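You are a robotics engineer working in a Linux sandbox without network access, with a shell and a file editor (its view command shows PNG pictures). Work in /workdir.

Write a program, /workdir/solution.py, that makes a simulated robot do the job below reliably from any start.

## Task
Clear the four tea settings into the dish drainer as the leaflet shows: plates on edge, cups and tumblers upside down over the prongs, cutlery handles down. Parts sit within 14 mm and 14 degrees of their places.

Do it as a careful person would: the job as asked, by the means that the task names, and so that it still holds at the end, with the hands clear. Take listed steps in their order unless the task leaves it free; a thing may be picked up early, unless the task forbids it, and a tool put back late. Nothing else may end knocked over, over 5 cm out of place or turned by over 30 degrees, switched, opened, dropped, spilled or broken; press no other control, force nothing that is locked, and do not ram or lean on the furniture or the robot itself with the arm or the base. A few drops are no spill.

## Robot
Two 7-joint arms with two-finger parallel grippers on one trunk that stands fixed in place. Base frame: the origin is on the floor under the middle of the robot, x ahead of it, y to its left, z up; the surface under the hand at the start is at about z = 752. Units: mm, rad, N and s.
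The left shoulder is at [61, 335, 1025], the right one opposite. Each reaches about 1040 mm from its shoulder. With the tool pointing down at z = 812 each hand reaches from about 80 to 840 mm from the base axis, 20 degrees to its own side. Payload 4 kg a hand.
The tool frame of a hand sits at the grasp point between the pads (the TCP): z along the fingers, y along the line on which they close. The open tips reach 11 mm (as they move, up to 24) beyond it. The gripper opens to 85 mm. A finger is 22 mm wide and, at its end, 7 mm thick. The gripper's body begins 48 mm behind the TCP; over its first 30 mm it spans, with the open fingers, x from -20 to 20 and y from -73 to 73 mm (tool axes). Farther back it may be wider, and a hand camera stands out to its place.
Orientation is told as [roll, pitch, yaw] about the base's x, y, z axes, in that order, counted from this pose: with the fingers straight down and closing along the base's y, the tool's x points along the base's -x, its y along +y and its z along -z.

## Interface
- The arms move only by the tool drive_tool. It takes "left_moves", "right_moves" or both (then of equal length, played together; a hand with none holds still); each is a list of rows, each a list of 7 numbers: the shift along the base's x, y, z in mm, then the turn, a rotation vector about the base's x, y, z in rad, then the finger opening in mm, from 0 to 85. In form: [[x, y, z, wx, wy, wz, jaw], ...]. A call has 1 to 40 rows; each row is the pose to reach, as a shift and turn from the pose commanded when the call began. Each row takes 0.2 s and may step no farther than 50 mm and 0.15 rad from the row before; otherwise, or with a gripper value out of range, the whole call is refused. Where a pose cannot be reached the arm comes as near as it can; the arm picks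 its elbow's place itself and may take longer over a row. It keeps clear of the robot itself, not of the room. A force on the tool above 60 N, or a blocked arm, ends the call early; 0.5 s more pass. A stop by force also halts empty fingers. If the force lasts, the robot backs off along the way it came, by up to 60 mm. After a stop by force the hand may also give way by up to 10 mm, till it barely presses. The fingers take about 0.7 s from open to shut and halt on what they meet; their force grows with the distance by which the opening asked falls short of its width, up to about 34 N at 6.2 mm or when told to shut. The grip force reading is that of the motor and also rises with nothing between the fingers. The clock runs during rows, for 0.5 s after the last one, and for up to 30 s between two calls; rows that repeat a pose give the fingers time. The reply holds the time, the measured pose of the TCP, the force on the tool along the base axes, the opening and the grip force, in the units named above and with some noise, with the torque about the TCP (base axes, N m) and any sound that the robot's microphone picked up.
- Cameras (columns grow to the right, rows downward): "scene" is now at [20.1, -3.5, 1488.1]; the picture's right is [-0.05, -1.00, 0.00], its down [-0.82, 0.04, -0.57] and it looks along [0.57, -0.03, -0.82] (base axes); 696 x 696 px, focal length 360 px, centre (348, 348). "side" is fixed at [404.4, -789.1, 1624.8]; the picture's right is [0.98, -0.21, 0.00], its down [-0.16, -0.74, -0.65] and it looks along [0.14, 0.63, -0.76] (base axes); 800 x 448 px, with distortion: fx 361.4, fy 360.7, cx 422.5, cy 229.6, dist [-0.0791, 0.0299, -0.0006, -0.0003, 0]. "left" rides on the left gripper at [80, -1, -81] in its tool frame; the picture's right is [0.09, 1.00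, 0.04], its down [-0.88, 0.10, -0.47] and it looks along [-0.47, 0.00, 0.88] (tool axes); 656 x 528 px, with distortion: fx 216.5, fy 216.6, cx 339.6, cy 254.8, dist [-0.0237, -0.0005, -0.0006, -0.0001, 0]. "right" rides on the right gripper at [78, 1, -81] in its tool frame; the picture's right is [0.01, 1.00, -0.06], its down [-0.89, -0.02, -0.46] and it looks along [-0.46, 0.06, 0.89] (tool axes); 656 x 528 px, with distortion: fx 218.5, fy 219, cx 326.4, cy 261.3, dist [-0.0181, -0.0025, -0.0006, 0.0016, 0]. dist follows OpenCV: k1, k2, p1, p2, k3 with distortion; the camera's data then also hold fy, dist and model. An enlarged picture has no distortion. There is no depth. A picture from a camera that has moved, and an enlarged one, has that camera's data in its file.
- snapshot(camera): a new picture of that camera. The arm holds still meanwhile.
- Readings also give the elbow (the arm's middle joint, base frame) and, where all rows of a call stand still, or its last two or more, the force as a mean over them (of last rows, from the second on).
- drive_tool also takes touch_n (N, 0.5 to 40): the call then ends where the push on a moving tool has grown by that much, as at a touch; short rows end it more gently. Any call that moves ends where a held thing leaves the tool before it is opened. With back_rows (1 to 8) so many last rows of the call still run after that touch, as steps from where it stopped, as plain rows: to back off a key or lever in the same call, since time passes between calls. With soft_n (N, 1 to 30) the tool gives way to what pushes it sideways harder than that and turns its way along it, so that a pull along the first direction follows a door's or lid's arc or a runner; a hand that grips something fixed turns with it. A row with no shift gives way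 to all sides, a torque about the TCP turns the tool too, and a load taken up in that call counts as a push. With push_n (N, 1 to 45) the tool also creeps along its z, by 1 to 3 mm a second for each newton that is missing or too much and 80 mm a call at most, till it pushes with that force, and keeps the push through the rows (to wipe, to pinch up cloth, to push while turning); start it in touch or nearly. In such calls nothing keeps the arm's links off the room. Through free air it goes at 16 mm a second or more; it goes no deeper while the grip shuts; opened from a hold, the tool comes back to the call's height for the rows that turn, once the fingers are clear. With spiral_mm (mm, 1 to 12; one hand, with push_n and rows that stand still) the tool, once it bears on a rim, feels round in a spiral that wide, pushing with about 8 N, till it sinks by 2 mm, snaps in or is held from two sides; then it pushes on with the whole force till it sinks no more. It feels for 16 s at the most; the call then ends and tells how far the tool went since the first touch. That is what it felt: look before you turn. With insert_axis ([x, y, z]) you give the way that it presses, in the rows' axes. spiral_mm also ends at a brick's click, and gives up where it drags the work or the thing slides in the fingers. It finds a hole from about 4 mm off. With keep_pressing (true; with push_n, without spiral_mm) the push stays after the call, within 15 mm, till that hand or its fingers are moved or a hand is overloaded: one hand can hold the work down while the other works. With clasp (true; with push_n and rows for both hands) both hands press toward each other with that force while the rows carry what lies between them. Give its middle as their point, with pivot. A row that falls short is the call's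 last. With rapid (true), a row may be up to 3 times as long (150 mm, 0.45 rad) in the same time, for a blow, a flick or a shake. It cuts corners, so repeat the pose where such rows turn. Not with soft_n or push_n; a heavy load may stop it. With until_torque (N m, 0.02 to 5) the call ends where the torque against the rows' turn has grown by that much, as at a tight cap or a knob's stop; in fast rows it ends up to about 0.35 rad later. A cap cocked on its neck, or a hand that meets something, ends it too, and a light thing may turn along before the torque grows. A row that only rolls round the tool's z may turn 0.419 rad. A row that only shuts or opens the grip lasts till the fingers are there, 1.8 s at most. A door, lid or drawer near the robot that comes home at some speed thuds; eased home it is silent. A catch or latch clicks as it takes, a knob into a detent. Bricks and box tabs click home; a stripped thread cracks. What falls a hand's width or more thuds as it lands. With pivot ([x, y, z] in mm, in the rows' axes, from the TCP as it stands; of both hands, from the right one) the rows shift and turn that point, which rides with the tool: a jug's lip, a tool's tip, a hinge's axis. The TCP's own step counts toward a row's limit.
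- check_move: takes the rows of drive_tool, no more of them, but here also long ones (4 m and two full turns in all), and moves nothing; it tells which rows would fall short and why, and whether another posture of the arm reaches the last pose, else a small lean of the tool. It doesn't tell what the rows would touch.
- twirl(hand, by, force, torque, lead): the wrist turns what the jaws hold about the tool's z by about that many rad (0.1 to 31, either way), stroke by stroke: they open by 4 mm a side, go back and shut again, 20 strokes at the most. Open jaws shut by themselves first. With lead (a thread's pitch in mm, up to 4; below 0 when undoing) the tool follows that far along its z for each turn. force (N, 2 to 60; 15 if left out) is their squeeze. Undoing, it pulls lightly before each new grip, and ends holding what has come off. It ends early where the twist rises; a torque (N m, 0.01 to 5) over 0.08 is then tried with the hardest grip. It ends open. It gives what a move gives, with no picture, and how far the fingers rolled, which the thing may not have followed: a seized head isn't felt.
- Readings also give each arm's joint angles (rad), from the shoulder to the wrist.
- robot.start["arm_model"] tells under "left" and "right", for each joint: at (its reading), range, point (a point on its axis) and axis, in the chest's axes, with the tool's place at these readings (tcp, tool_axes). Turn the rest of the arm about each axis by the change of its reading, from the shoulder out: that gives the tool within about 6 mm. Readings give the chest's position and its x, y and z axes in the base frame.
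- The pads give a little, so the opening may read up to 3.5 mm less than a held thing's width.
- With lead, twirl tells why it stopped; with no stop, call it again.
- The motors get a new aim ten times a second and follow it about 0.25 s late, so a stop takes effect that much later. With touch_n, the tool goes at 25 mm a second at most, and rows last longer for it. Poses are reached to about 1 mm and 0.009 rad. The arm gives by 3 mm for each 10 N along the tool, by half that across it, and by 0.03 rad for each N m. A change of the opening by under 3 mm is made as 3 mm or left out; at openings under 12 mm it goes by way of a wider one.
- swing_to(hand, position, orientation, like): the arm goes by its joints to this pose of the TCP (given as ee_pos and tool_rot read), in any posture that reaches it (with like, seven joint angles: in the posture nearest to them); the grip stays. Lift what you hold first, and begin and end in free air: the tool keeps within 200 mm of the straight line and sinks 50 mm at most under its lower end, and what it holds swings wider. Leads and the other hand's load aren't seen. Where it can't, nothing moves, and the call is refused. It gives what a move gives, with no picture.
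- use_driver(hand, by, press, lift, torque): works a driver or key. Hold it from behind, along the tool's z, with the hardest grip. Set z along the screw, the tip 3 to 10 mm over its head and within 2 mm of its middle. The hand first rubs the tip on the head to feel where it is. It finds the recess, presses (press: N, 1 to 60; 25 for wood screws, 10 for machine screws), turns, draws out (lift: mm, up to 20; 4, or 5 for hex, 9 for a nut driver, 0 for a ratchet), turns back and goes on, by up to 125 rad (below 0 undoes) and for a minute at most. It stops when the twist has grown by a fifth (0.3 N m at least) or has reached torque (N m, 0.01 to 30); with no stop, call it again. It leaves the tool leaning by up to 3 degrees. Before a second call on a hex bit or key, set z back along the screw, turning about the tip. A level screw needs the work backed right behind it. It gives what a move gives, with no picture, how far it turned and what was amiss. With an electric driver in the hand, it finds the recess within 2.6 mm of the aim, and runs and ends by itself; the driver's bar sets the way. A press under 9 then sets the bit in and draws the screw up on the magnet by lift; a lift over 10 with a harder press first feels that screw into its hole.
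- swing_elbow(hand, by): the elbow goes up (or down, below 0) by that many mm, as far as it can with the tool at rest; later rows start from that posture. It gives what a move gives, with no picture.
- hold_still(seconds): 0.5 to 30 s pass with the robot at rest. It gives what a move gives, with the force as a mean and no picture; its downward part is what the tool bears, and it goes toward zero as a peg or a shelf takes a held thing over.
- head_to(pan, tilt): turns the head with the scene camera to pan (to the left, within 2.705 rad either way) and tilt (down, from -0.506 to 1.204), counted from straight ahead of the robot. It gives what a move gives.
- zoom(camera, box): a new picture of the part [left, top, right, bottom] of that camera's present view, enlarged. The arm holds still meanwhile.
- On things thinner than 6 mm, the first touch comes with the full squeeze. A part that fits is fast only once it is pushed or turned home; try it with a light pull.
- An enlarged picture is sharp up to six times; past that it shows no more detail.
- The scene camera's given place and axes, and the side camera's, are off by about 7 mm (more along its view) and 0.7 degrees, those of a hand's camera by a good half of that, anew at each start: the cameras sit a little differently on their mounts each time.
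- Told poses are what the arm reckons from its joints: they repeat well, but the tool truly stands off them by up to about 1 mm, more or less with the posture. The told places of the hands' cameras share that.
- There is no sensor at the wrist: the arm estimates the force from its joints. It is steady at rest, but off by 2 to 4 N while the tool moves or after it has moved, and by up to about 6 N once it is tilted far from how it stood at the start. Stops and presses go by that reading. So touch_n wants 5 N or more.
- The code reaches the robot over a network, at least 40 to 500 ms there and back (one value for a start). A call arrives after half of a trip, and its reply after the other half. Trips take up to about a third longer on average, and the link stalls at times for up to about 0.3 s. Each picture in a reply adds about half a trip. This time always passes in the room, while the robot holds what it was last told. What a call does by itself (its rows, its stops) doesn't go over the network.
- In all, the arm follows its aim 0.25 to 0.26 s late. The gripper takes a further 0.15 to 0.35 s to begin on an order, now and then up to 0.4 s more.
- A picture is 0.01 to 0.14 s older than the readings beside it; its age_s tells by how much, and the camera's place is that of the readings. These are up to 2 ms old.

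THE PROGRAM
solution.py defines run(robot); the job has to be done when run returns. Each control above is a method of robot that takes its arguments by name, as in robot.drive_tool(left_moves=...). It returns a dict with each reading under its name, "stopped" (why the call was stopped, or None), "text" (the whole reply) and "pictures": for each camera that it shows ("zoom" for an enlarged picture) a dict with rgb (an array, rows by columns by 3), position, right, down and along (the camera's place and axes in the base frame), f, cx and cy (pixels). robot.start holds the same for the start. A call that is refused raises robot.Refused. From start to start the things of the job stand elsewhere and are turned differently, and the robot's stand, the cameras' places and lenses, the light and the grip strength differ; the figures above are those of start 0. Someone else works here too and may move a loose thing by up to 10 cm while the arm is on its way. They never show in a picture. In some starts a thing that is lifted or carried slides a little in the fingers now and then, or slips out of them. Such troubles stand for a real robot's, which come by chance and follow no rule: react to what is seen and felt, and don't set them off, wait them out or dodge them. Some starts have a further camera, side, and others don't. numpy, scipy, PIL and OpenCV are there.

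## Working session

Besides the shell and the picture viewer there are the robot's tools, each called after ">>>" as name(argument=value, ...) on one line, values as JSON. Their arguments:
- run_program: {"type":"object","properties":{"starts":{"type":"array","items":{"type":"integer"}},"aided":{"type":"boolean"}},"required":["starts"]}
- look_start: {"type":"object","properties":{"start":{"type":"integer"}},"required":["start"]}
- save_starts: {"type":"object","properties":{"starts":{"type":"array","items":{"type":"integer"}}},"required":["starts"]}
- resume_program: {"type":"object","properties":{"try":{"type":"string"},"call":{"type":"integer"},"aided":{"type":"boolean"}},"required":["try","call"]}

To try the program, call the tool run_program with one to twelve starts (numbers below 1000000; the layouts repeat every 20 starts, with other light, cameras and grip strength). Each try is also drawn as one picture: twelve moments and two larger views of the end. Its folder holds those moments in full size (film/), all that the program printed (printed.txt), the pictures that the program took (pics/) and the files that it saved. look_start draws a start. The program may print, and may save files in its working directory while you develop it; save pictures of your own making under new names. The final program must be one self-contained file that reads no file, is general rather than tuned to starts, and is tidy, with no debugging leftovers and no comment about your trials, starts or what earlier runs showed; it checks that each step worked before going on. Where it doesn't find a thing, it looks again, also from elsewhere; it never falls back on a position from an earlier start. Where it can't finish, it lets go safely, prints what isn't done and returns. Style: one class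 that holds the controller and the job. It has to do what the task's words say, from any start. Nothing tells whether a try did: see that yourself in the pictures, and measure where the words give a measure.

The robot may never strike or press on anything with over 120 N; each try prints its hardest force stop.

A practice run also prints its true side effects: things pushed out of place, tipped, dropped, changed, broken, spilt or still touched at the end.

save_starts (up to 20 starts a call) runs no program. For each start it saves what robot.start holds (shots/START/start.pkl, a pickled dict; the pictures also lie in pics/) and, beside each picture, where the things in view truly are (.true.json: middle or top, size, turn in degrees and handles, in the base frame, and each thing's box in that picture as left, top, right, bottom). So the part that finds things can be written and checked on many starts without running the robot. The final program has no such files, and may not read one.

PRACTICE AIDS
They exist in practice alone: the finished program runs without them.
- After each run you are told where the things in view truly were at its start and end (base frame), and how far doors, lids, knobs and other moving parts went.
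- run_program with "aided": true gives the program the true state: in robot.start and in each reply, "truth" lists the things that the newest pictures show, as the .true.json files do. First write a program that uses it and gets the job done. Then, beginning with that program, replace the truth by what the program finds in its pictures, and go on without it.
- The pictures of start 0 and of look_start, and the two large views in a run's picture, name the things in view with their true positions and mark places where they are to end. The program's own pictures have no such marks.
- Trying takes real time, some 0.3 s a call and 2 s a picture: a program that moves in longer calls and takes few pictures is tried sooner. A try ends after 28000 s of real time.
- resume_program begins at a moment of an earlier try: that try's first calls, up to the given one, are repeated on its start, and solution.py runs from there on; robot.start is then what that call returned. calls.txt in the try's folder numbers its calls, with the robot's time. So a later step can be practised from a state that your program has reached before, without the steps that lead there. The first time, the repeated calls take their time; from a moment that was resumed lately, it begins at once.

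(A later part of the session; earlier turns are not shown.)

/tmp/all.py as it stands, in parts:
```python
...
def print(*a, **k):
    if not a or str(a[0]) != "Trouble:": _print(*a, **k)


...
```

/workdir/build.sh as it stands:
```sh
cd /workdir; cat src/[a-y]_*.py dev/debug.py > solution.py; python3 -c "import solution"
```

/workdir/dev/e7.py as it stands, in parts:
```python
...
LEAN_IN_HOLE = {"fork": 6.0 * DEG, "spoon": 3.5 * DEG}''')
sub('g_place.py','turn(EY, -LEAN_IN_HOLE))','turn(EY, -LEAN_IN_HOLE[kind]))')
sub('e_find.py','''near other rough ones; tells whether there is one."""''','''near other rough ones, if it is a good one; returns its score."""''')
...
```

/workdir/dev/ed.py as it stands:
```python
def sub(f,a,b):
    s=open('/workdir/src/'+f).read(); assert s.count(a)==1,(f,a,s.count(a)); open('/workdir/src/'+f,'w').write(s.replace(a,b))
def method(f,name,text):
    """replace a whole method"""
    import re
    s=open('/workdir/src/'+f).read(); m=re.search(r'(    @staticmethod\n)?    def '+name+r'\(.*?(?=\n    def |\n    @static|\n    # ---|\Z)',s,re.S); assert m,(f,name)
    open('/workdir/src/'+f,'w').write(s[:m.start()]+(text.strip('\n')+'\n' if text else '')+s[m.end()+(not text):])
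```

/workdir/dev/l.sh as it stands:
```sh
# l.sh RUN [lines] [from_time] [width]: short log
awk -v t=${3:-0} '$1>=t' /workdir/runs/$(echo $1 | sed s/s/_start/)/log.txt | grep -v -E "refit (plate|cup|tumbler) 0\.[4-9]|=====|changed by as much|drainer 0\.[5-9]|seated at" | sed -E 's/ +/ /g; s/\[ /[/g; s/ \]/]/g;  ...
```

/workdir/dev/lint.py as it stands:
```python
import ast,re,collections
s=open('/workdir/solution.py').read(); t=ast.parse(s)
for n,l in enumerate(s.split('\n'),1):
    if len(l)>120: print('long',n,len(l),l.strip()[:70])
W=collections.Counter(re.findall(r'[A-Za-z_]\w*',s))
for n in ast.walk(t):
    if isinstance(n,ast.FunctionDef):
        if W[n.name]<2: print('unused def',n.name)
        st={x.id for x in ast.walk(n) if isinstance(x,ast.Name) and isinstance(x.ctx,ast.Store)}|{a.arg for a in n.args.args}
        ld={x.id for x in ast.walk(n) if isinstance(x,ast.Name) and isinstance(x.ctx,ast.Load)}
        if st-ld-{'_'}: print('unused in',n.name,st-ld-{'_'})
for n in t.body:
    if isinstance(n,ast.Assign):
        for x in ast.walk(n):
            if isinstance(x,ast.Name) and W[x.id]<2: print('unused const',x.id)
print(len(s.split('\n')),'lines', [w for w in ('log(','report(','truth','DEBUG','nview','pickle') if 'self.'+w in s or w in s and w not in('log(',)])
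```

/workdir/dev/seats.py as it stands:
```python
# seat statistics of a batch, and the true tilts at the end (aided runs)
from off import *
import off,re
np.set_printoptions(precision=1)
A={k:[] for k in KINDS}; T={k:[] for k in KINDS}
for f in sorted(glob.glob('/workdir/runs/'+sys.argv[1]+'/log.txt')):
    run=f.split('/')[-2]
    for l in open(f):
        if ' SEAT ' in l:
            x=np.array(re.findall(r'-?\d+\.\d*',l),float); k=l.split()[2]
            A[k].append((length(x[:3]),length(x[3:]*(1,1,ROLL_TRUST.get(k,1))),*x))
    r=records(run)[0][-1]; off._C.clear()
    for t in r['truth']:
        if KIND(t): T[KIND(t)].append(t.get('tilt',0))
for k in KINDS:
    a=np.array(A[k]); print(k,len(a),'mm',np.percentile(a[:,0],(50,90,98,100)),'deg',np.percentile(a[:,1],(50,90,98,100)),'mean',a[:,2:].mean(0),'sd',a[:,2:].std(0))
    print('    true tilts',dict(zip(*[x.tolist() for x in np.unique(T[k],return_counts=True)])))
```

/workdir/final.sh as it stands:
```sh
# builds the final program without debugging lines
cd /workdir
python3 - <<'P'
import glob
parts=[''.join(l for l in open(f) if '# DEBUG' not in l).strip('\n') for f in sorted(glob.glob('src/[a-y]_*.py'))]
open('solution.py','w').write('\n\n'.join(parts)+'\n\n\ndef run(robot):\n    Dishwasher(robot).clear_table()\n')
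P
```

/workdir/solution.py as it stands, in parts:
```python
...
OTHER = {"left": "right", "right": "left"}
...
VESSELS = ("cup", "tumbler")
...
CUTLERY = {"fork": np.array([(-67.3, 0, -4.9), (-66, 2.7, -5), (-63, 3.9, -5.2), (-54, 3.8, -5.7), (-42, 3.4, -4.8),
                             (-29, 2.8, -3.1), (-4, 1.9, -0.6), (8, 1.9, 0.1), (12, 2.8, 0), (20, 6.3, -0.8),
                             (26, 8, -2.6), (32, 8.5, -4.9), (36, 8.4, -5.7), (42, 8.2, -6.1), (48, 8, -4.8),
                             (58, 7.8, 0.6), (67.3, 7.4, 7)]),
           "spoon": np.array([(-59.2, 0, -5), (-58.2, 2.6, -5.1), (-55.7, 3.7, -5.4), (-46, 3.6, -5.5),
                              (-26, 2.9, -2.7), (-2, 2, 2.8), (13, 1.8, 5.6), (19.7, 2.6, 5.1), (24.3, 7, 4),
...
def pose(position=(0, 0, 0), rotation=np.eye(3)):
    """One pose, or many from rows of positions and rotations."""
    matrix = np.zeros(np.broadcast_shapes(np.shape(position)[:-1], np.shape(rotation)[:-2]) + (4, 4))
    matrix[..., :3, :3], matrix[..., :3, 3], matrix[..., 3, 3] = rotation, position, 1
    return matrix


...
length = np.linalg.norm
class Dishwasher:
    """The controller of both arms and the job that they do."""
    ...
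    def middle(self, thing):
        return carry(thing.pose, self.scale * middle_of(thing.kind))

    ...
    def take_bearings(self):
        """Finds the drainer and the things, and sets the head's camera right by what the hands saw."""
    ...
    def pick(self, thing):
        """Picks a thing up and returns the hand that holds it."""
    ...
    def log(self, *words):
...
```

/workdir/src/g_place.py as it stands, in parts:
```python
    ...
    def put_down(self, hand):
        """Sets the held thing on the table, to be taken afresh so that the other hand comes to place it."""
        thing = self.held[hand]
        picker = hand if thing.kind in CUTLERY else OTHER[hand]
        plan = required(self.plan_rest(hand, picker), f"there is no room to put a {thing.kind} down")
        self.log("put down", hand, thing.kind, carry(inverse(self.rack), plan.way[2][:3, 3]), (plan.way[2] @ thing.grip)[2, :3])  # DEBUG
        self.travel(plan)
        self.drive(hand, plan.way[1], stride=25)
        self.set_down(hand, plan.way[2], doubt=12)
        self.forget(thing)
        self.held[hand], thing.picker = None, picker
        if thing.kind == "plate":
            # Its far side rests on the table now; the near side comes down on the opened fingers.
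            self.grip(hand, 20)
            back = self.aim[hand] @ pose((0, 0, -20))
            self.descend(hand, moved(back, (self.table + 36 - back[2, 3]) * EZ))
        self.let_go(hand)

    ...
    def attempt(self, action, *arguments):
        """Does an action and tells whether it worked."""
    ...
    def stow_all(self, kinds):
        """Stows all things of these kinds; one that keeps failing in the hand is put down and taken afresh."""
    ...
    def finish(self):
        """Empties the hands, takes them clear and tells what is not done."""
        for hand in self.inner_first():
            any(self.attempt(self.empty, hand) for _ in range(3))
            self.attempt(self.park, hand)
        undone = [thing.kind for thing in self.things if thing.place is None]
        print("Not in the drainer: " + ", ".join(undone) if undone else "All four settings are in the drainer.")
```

```bash
cd /workdir; sh dev/l.sh 035s144 16 0 150; echo; sh dev/l.sh 036s144 30 0 150 | grep -v fork; echo; sh dev/l.sh 037s144 100 0 170 | grep -v -E "SEARCH plate [0-9]+ \[0.\]" | head -40
```

```text
 248 SEARCH spoon 8 [33.8 30.8]
 268 examined 11 [429.4 46.4 820.6] [19.7 24.4 39.7 11.9]
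 268 v11 found spoon 0.39 [424. 49. 819.] y139 t68 | err [3.2 1.6 0.6] y127 t68 [6.5 2.3 1.2]
 268 SEAT spoon 2 [37.1 -2.2 -2.1] [32.5 25.3 -171.1]
 268 SEAT spoon 3 [-7.6 -2.2 -2.1] [32.5 25.3 -171.1]
 278 v13 refit spoon 0.40 [425. 50. 819.] y142 t68 | err [4.3 3.3 0.6] y127 t68 [7.4 3.4 1.2] d [1.1 1.7 0. 0. -0. 3.]
 278 pick left head cost 1.3 z [0.3 -0. -1.] jaw 44
 282 v15 refit spoon 0.43 [426. 52. 819.] y146 t68 | err [5.2 4.8 0.6] y127 t68 [8.6 5.1 1.2] d [0.9 1.5 0. 0. -0. 4.6]
 287 gripped 24.8 want 24.6 
 289 place left 0 cost 1.7 z [0. -0.3 -1.]
 299 v17 FIT spoon 0.50 [413. 176. 891.] y-151 t87 | err [-0.2 -1.8 -0.4] y-168 t88 [1.7 4.6 0.4] d [6.1 2.2 -0.7 4.5 -8.6 0.3] 0 0.56 0.43
 301 v19 FIT spoon 0.55 [411. 188. 902.] y-155 t88 | err [0.3 -0.5 0.3] y-168 t88 [-2.5 0.2 -0.4] d [6.4 2.7 -0.8 3.6 -8.2 0.5] 0 0.60 0.51
 311 touched -0.37523454984250293 
 320 v22 FIT spoon 0.60 [407. 176. 820.] y129 t94 | err [0.5 0.3 -0.6] y110 t96 [2.8 3.2 -0.2] d [0.3 1.7 0.2 -0. -2.7 -5.] 0 0.65 0.52
 320 SEAT spoon 0 [-2.2 0.5 -0.2] [2.4 -3.8 -4.9]
 326 v23 refit spoon 0.69 [435. -351. 770.] y-0 t2 | err [0.5 -0. 0.3] y-1 t2 [0. 0.3 2.] d [1.1 -0.3 0. -0. -0. 0.3]

 189 place right 3 cost 1.0 z [0. -0.1 -1.]
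 196 v2 FIT spoon 0.59 [406. 25. 900.] y38 t71 | err [-20.1 -5. 6.8] y128 t76 [-38.6 -12.9 11.6] d [-21.4 -16.5 8.9 47.9 38.3 169.1] 1 0.18 0.66
 198 v4 FIT spoon 0.56 [420. 40. 901.] y68 t75 | err [-4.1 -1.5 -4.] y128 t76 [-16.4 -6.2 1.] d [-5.6 -12.7 -1.5 -10.4 -25.4 -177.8] 1 0.57 0.60
 200 TROUBLE a spoon has turned in the fingers
 200 place right 3 cost 2.8 z [-0.1 -0.1 -1.]
 214 v6 FIT spoon 0.68 [422. 40. 890.] y11 t90 | err [-0.9 -1.8 -5.9] y16 t87 [7.4 5.5 -1.6] d [-4.9 -1.3 -1.3 -1.3 5.4 -0.6] 0 0.64 0.72
 218 touched 52.1183704475643 
 222 TROUBLE a spoon did not go down into its place
 222 place right 3 cost 0.9 z [-0. -0.1 -1.]
 225 v9 FIT spoon 0.61 [426. 41. 893.] y7 t90 | err [-1.8 -1.5 -3.9] y19 t89 [5.7 6.1 -1.1] d [-1.1 -0.3 1.9 -0.7 4.3 -0.8] 0 0.66 0.47
 235 touched -4.091188619910781 
 246 v12 FIT spoon 0.42 [437. 47. 818.] y55 t66 | err [1.1 1. 0.4] y44 t66 [3.2 -6. 0.9] d [9.2 5.4 1.8 7.7 34.3 132.1] 1 0.33 0.59
 246 SEAT spoon 3 [-4.1 10.4 -2.3] [-28.7 11.1 133.]
 252 v14 FIT spoon 0.39 [436. 49. 820.] y52 t67 | err [-0.4 2.5 2.1] y44 t66 [3.1 -4.2 0.4] d [7.7 6.9 3.6 9.8 32.5 137.] 1 0.22 0.61 0.30 0.61
 252 SEAT spoon 3 [-5.8 9.2 -0.5] [-26.4 13.1 137.8]
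 258 v16 FIT spoon 0.38 [437. 47. 818.] y54 t66 | err [0.6 1.3 0.5] y44 t66 [2.7 -6. 1.1] d [8.7 5.7 1.9 8.7 34.7 133.5] 1 0.32 0.59 0.24 0.58 0.30 0.
 258 SEAT spoon 3 [-4.4 9.9 -2.2] [-28.9 12.2 134.4]
 258 TROUBLE a spoon does not sit in its place
 258 SEAT spoon 3 [-4.4 9.9 -2.2] [-28.9 12.2 134.4]
 268 v18 refit spoon 0.49 [431. 45. 818.] y51 t66 | err [-4.6 -1.4 0.5] y44 t66 [1.8 -5.3 1.1] d [-5.2 -2.7 0. 0. 0. -2.8]
 268 pick left head cost 1.3 z [-0.3 -0.3 -0.9] jaw 44
 273 v20 refit spoon 0.53 [435. 47. 818.] y48 t66 | err [-0.6 1.1 0.5] y44 t66 [0.8 -4.4 1.1] d [4. 2.5 0. 0. 0. -3.1]
 278 gripped 24.5 want 24.6 
 280 place left 0 cost 3.4 z [0. 0. -1.]
 294 v22 FIT spoon 0.50 [407. 175. 891.] y116 t90 | err [0.1 -0.1 0.] y117 t91 [0.1 3.1 -0.1] d [-0. 0.4 -0.6 -0.5 -0.3 -6.7] 0 0.53 0.39
 304 touched 0.06646365130859522 
 312 v25 FIT spoon 0.57 [407. 176. 821.] y110 t94 | err [0.5 0.5 -0.5] y101 t96 [1.3 3.1 -0.3] d [0.6 1.5 -0.2 -0. -1. -1.8] 0 0.54 0.57
 312 SEAT spoon 0 [-2.3 0.5 -0.1] [0.8 -3.7 -1.7]
 317 v26 refit spoon 0.70 [436. -351. 770.] y-0 t2 | err [0.6 -0.4 0.3] y-1 t2 [0. 0.3 2.] d [1.2 -0.6 0. -0. 0. 0.3]

1644 put down right plate [-380.4 -172.1 93.9] [-0.3 0.4 0.9]
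1653 short: right stopped in row 12 (right hand): the held thing left the tool; the commanded pose is now the measured one [-83.6 87.9 -36.6 -0.2 -0.3 0.4] [1.1 0.9 -0.3 
1655 TROUBLE a plate slipped out of the right hand
1665 SEARCH plate 8 [59.4 46.6 36.4 34.6 36.9 33.4 32.2 27.7 25.8 24.4 27.4 25.6]
1687 examined 11 [489. 316.4 758.6] [60. 34.2]
1687 v11 found plate 0.60 [489. 318. 759.] y14 t2 | err [0.3 0.7 0.3] y-80 t0 
1703 SEARCH plate 19 [31.7 32.4 31.1 30.2 29.4 30.4 27.5 25.4 32. 34. 28.3 28.6]
1725 examined 22 [374.8 200.9 824.3] [15.2 12.8]
1749 examined 25 [392.5 282.8 771.6] [24.5 55.7]
1749 v25 found plate 0.56 [402. 294. 772.] y-1 t168
1749 TROUBLE no hand gets at a plate
1757 SEARCH plate 33 [31.6 32.4 28.4 31. 32.3 29.9 28.8 33. 30.3 28. 29.3 38.1]
1779 examined 36 [409.2 214.9 826.3] [21. 21.6]
1804 examined 39 [397.1 284.9 771.6] [26.2 56.7]
1804 v39 found plate 0.57 [402. 293. 773.] y-145 t168
1804 TROUBLE no hand gets at a plate
1812 SEARCH plate 47 [34.3 31. 29.2 31.2 30.8 30.1 28.8 34.8 30.4 27.7 29.5 24.6]
1836 examined 50 [376.9 201.1 824.3] [18.2 18.5]
1859 examined 53 [369.5 263.6 824.3] [23. 55.7]
1859 v53 found plate 0.56 [403. 291. 773.] y-4 t168
1870 v54 refit plate 0.35 [403. 291. 773.] y-4 t168 d [0. 0. 0. 0. 0. 0.]
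1870 pick left rim cost 0.1 z [0. -0.5 -0.9] jaw 22 [-0.6 0.7 -0.2 1.7 -0.4 1.1 -2.5]
1878 gripped 13.0 want 4.0 [-1.7, 0.9, 3.1]
1882 place left 2 cost 3.5 z [0.3 0.3 -0.9] [0.6 0.6 -0.2 1. -2.6 -1.6 -1.]
1902 v57 FIT plate 0.73 [589. 100. 934.] y9 t91 | err [0.4 0. 3.2] y11 t91 d [2.9 2.8 0. 1.3 -1. 0.8] 0 0.67 0.80
1912 touched 0.0866974687429547 [-0.5, -2.3, 2.4]
1922 v60 FIT plate 0.77 [587. 99. 842.] y10 t88 | err [1.1 0.6 0.6] y3 t87 d [1.3 1.9 -0.3 -2.4 -0.2 0.] 0 0.67 0.88
1922 SEAT plate 2 [-1.7 1.5 -0.3] [0. -2.4 0.]
1922 TROUBLE no hand gets at a plate
1935 SEARCH plate 68 [39.1 40.9 38.4 35. 37.2 33.9 35.2 31.6 33.1 32.5 30.6 32.2]
1970 examined 71 [375.3 259. 824.3] [28.1 62.4]
1970 v71 found plate 0.62 [410. 286. 762.] y-11 t179
1970 TROUBLE no hand gets at a plate
1979 SEARCH plate 79 [38.9 40.6 37.6 34.6 34.6 37.1 35.1 31.7 33.2 31.4 32.2 34.8]
2008 examined 82 [375. 258.5 824.3] [26.8 58.]
2008 v82 found plate 0.58 [410. 289. 762.] y-3 t178
2008 TROUBLE no hand gets at a plate
2018 SEARCH plate 90 [41.2 38.5 39.5 34.6 35.2 37.2 30.7 31.7 32.3 35.5 33.4 27.9]
2045 examined 93 [375.3 259. 824.3] [24.3 58.1]
2045 v93 found plate 0.58 [410. 286. 762.] y3 t178
```

```bash
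cd /workdir && grep -E "short" runs/037_start144/log.txt | head -1 | cut -c150-600; ls runs/037_start144/film; sed -n '1,4p;858,866p' runs/037_start144/calls.txt | tr '\n' ';'; cd dev; python3 - <<'EOF'
import cv2,glob,numpy as np
F=sorted(glob.glob('/workdir/runs/037_start144/film/*'))
print([ (f.split('/')[-1],cv2.imread(f).shape) for f in F[:2]])
P=sorted(glob.glob('/workdir/runs/037_start144/pics/*'),key=lambda p:int(p.split('/')[-1].split('_')[0])); print([p.split('/')[-1] for p in P[:12]])
EOF
```

```text
2  -0.3   0.4] [ 1.1  0.9 -0.3  0.9  0.7  1.3 -0.2] ['clock: 1652.6', "right joints allow a turn about the tool's z of: [3.491, -3.316]", 'stopped in row 12 (right hand): the held thing left the tool; the commanded pose is now the measured one']
00_234s.png
01_316s.png
02_379s.png
03_485s.png
04_577s.png
05_723s.png
06_845s.png
07_1042s.png
08_1217s.png
09_1505s.png
10_1768s.png
11_2130s.png
1 2.7 s drive_tool;2 4.3 s drive_tool;3 5.6 s head_to;4 5.8 s snapshot;858 1641.8 s drive_tool;859 1642.9 s drive_tool;860 1644.3 s drive_tool;861 1649.4 s drive_tool;862 1652.6 s drive_tool;863 1655.3 s hold_still;864 1662.7 s drive_tool;865 1665.2 s drive_tool;866 1665.6 s zoom;[('00_234s.png', (400, 640, 3)), ('01_316s.png', (400, 640, 3))]
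['932_zoom.json', '932_zoom.png', '933_zoom.png', '933_zoom.json', '934_zoom.json', '934_zoom.png', '935_zoom.png', '935_zoom.json', '936_zoom.png', '936_zoom.json', '937_zoom.json', '937_zoom.png']
```

View /workdir/runs/037_start144/film.png

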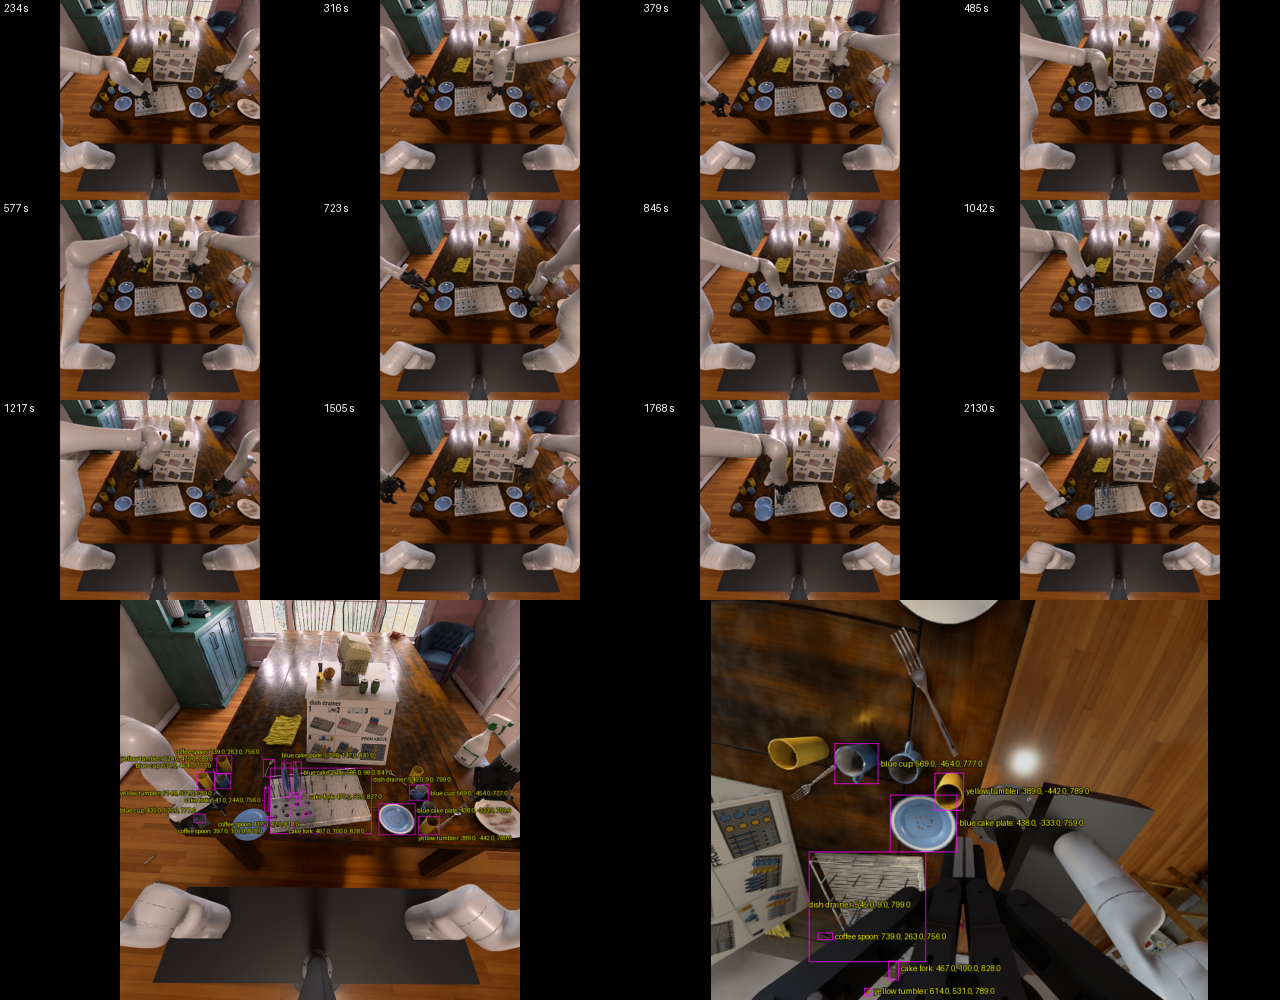

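```bash
cd /workdir/dev && python3 - <<'EOF'
from ed import *
sub('g_place.py','''        """Sets the held thing on the table, to be taken afresh so that the other hand comes to place it."""''','''        """Sets the held thing on the table, to be taken afresh by a hand that can pass it on or place it."""''')
sub('g_place.py','''picker = hand if thing.kind in CUTLERY else OTHER[hand]''','''picker = OTHER[hand] if thing.kind in VESSELS else hand''')
EOF
cd .. && sh build.sh && cat >> solution.py <<'EOF'


def run(robot):
    d = Dishwasher(robot)
    d.take_bearings()
    side = 1 if robot.start["left_ee_pos"][0] % 2 > 1 else -1
    plate = min((t for t in d.things if t.kind == "plate"), key=lambda t: -side * t.pose[1, 3] + 0.5 * t.pose[0, 3])
    for t in d.things:
        if t is not plate and not (t.kind in CUTLERY and t.pose is not None and length(d.middle(t) - d.middle(plate)) < 80):
            t.tries = 99
    d.stow_all(("spoon", "fork"))
    for k in range(2):
        d.log("=====")
        if plate.pose is None:
            d.attempt(d.search, plate)
        d.attempt(lambda: d.put_down(d.pick(plate)))
    d.stow_all(("plate",))
    d.finish()
EOF
```

```text
(no output)
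```

>>> run_program(starts=[140,141,143], aided=true)

```text
start 140: the program ran to its end; ended at 385 s after 247 calls; force stops 0; side effects: none; picture: runs/038_start140/film.png
truly, at the start (base frame, mm): dish drainer middle [557.0, -53.0, 799.0], turned -97.0 degrees; blue cake plate middle [429.0, 254.0, 762.0], turned -62.0 degrees; cake fork middle [420.0, 272.0, 773.0], turned 28.0 degrees; coffee spoon middle [438.0, 240.0, 771.0], turned -152.0 degrees; blue cup middle [680.0, 407.0, 778.0], turned -129.0 degrees; yellow tumbler middle [666.0, -493.0, 790.0], turned 95.0 degrees; blue cake plate middle [616.0, 276.0, 762.0], turned -94.0 degrees; cake fork middle [618.0, 295.0, 773.0], turned -4.0 degrees; coffee spoon middle [616.0, 253.0, 772.0], turned 176.0 degrees; blue cup middle [591.0, 414.0, 778.0], turned 96.0 degrees; yellow tumbler middle [572.0, -491.0, 790.0], turned 59.0 degrees; blue cake plate middle [500.0, -371.0, 762.0], turned 3.0 degrees; cake fork middle [480.0, -372.0, 773.0], turned 93.0 degrees; coffee spoon middle [520.0, -370.0, 771.0], turned 93.0 degrees; blue cup middle [444.0, -531.0, 778.0], turned -103.0 degrees; yellow tumbler middle [389.0, 454.0, 790.0], turned -93.0 degrees
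truly, at the end (base frame, mm): dish drainer middle [557.0, -53.0, 799.0], turned -97.0 degrees; blue cake plate middle [629.0, 109.0, 839.0], turned 176.0 degrees; cake fork middle [502.0, 7.0, 827.0], turned 80.0 degrees; coffee spoon middle [457.0, 8.0, 820.0], turned 78.0 degrees; blue cup middle [675.0, 409.0, 778.0], turned -125.0 degrees; yellow tumbler middle [666.0, -493.0, 790.0], turned 95.0 degrees; blue cake plate middle [616.0, 276.0, 762.0], turned -94.0 degrees; cake fork middle [618.0, 295.0, 773.0], turned -4.0 degrees; coffee spoon middle [616.0, 253.0, 772.0], turned 176.0 degrees; blue cup middle [591.0, 414.0, 778.0], turned 96.0 degrees; yellow tumbler middle [572.0, -491.0, 790.0], turned 59.0 degrees; blue cake plate middle [500.0, -371.0, 762.0], turned 3.0 degrees; cake fork middle [480.0, -372.0, 773.0], turned 93.0 degrees; coffee spoon middle [520.0, -370.0, 771.0], turned 93.0 degrees; blue cup middle [444.0, -531.0, 778.0], turned -103.0 degrees; yellow tumbler middle [389.0, 454.0, 790.0], turned -93.0 degrees
Not in the drainer: spoon, spoon, spoon, fork, fork, fork, plate, plate, plate, cup, cup, cup, cup, tumbler, tumbler, tumbler, tumbler

start 141: the program ran to its end; ended at 438 s after 248 calls; force stops 0; side effects: none; picture: runs/038_start141/film.png
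truly, at the start (base frame, mm): dish drainer middle [506.0, 2.0, 791.0], turned -97.0 degrees; blue cake plate middle [387.0, 323.0, 753.0], turned -60.0 degrees; cake fork middle [377.0, 340.0, 765.0], turned 30.0 degrees; coffee spoon middle [392.0, 316.0, 762.0], turned -147.0 degrees; blue cup middle [439.0, 519.0, 770.0], turned -10.0 degrees; yellow tumbler middle [381.0, 468.0, 781.0], turned 120.0 degrees; blue cake plate middle [585.0, 320.0, 753.0], turned -124.0 degrees; cake fork middle [597.0, 336.0, 765.0], turned -34.0 degrees; coffee spoon middle [574.0, 300.0, 763.0], turned 146.0 degrees; blue cup middle [442.0, -492.0, 770.0], turned -25.0 degrees; yellow tumbler middle [619.0, 505.0, 781.0], turned 85.0 degrees; blue cake plate middle [345.0, -305.0, 753.0], turned 74.0 degrees; cake fork middle [339.0, -324.0, 765.0], turned 164.0 degrees; coffee spoon middle [350.0, -282.0, 763.0], turned -16.0 degrees; blue cup middle [350.0, -448.0, 770.0], turned -108.0 degrees; yellow tumbler middle [534.0, 515.0, 781.0], turned -91.0 degrees
truly, at the end (base frame, mm): dish drainer middle [506.0, 2.0, 791.0], turned -97.0 degrees; blue cake plate middle [387.0, 323.0, 753.0], turned -60.0 degrees; cake fork middle [377.0, 340.0, 765.0], turned 30.0 degrees; coffee spoon middle [392.0, 316.0, 762.0], turned -147.0 degrees; blue cup middle [439.0, 519.0, 770.0], turned -10.0 degrees; yellow tumbler middle [381.0, 468.0, 781.0], turned 120.0 degrees; blue cake plate middle [585.0, 320.0, 753.0], turned -124.0 degrees; cake fork middle [597.0, 336.0, 765.0], turned -34.0 degrees; coffee spoon middle [574.0, 300.0, 763.0], turned 146.0 degrees; blue cup middle [443.0, -494.0, 770.0], turned -34.0 degrees; yellow tumbler middle [619.0, 505.0, 781.0], turned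 85.0 degrees; blue cake plate middle [579.0, 167.0, 831.0], turned 172.0 degrees; cake fork middle [468.0, 192.0, 819.0], turned 80.0 degrees; coffee spoon middle [421.0, 193.0, 812.0], turned 85.0 degrees; blue cup middle [350.0, -448.0, 770.0], turned -108.0 degrees; yellow tumbler middle [534.0, 515.0, 781.0], turned -91.0 degrees
Not in the drainer: spoon, spoon, spoon, fork, fork, fork, plate, plate, plate, cup, cup, cup, cup, tumbler, tumbler, tumbler, tumbler

start 143: the program ran to its end; ended at 409 s after 248 calls; force stops 0; side effects: none; picture: runs/038_start143/film.png
truly, at the start (base frame, mm): dish drainer middle [602.0, -10.0, 798.0], turned -94.0 degrees; blue cake plate middle [582.0, 302.0, 761.0], turned -68.0 degrees; cake fork middle [575.0, 320.0, 772.0], turned 22.0 degrees; coffee spoon middle [589.0, 283.0, 770.0], turned 19.0 degrees; blue cup middle [443.0, -519.0, 777.0], turned -169.0 degrees; yellow tumbler middle [747.0, 426.0, 789.0], turned 82.0 degrees; blue cake plate middle [775.0, 285.0, 761.0], turned -132.0 degrees; cake fork middle [788.0, 299.0, 772.0], turned -42.0 degrees; coffee spoon middle [761.0, 267.0, 771.0], turned 138.0 degrees; blue cup middle [610.0, 443.0, 777.0], turned 42.0 degrees; yellow tumbler middle [828.0, 460.0, 789.0], turned 36.0 degrees; blue cake plate middle [504.0, -328.0, 761.0], turned -84.0 degrees; cake fork middle [502.0, -309.0, 771.0], turned -5.0 degrees; coffee spoon middle [506.0, -348.0, 770.0], turned 6.0 degrees; blue cup middle [654.0, -498.0, 777.0], turned 123.0 degrees; yellow tumbler middle [519.0, 476.0, 789.0], turned -132.0 degrees
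truly, at the end (base frame, mm): dish drainer middle [602.0, -10.0, 798.0], turned -94.0 degrees; blue cake plate middle [582.0, 302.0, 761.0], turned -68.0 degrees; cake fork middle [575.0, 320.0, 772.0], turned 22.0 degrees; coffee spoon middle [589.0, 283.0, 770.0], turned 19.0 degrees; blue cup middle [443.0, -519.0, 777.0], turned -169.0 degrees; yellow tumbler middle [747.0, 426.0, 789.0], turned 82.0 degrees; blue cake plate middle [775.0, 285.0, 761.0], turned -132.0 degrees; cake fork middle [788.0, 299.0, 772.0], turned -42.0 degrees; coffee spoon middle [761.0, 267.0, 771.0], turned 138.0 degrees; blue cup middle [610.0, 443.0, 777.0], turned 42.0 degrees; yellow tumbler middle [828.0, 460.0, 789.0], turned 36.0 degrees; blue cake plate middle [666.0, 155.0, 839.0], turned -16.0 degrees; cake fork middle [556.0, 175.0, 824.0], turned 85.0 degrees; coffee spoon middle [509.0, 174.0, 819.0], turned 83.0 degrees; blue cup middle [654.0, -498.0, 777.0], turned 123.0 degrees; yellow tumbler middle [519.0, 476.0, 789.0], turned -132.0 degrees
Not in the drainer: spoon, spoon, spoon, fork, fork, fork, plate, plate, plate, cup, cup, cup, cup, tumbler, tumbler, tumbler, tumbler
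```

```bash
cd /workdir && for s in 140 141 143; do sh dev/l.sh 038s$s 200 170 130 | awk '/put down/{p=1} p' | grep -E "put down|touched|TROUBLE|found|short|SEAT plate" | head -9; echo; done; grep -c -i "thud" runs/038_*/log.txt
```

```text
 220 put down left plate [-454.7 118.5 89.3] [0.4 0.2 0.9]
 232 touched -13.868791939987318 
 268 v60 found plate 0.87 [763. 324. 761.] y3 t1 | err [0.3 -0.5 -0.7] y27 t0 
 288 put down left plate [-353.1 144.8 88.9] [-0.2 -0.5 0.9]
 297 touched -9.842157038310347 
 331 v73 found plate 0.86 [765. 338. 761.] y1 t1 | err [0.7 -0.2 -0.6] y24 t0 
 369 touched -0.2723067415914784 
 378 SEAT plate 0 [-1.7 -0.2 1.7] [0. -2.8 0.]

 254 put down right plate [375.5 -58. 90.8] [0.5 0. 0.9]
 265 touched -12.765844178138764 
 312 v60 found plate 0.84 [368. -309. 753.] y6 t1 | err [0.2 0.3 0.3] y15 t0 
 332 put down right plate [375.5 -58. 90.8] [0.2 -0.4 0.9]
 342 touched -13.365844178138786 
 381 v73 found plate 0.85 [368. -307. 753.] y4 t1 | err [0.6 -0.2 -0.1] y8 t0 
 420 touched -2.0167171833528528 
 431 SEAT plate 0 [-1.9 1.3 0.] [-0. -2. -0.]

 243 put down right plate [421.8 -129.5 89.1] [-0.3 -0.4 0.9]
 253 touched -13.31618958443812 
 289 v60 found plate 0.95 [470. -365. 761.] y20 t1 | err [-0.2 -0.3 0.] y-85 t0 
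 310 put down right plate [303.5 -138.8 89.1] [0. 0.5 0.9]
 320 touched -12.916189584438143 
 354 v73 found plate 0.93 [471. -358. 761.] y13 t1 | err [-0.4 0.3 -0.2] y-73 t0 
 393 touched -3.0441661376214597 
 402 SEAT plate 0 [-1.7 0.2 2.] [0. -2.6 0.]

runs/038_start140/log.txt:0
runs/038_start141/log.txt:0
runs/038_start143/log.txt:0
```

```bash
cd /workdir && sh final.sh && python3 dev/lint.py && sh build.sh && cd dev && export OMP_NUM_THREADS=1 OPENBLAS_NUM_THREADS=1 && python3 -W ignore seats.py '033_start148' | tail -12 | cut -c1-200
```

```text
unused def __init__
1901 lines []
spoon 12 mm [1.9 2.8 3.  3. ] deg [7.  9.2 9.3 9.4] mean [-0.5  1.   0.2  0.8 -6.2  3.5] sd [1.6 0.7 0.5 1.  1.8 4.8]
    true tilts {96: 2, 98: 1}
fork 12 mm [7.4 7.6 7.9 8. ] deg [8.2 9.  9.3 9.3] mean [-6.9 -0.5 -1.7 -1.  -7.   5.4] sd [0.4 1.3 0.7 1.3 1.2 1.6]
    true tilts {96: 1, 98: 1, 100: 1}
plate 8 mm [2.4 2.6 2.7 2.7] deg [2.4 3.5 4.2 4.4] mean [-1.5  1.1 -0.6  0.  -2.2 -0. ] sd [0.8 0.6 0.5 0.  1.4 0. ]
    true tilts {88: 3}
cup 8 mm [1.2 1.6 1.6 1.7] deg [1.7 3.1 3.2 3.2] mean [0.3 0.2 0.  0.4 1.4 0.3] sd [0.4 1.  0.3 1.  0.6 0.8]
    true tilts {180: 3}
tumbler 8 mm [0.4 1.  1.2 1.3] deg [0.2 0.4 0.5 0.5] mean [-0.2  0.2  0.1 -0.1 -0.1  0. ] sd [0.2 0.5 0.1 0.3 0.1 0. ]
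    true tilts {180: 3}
```

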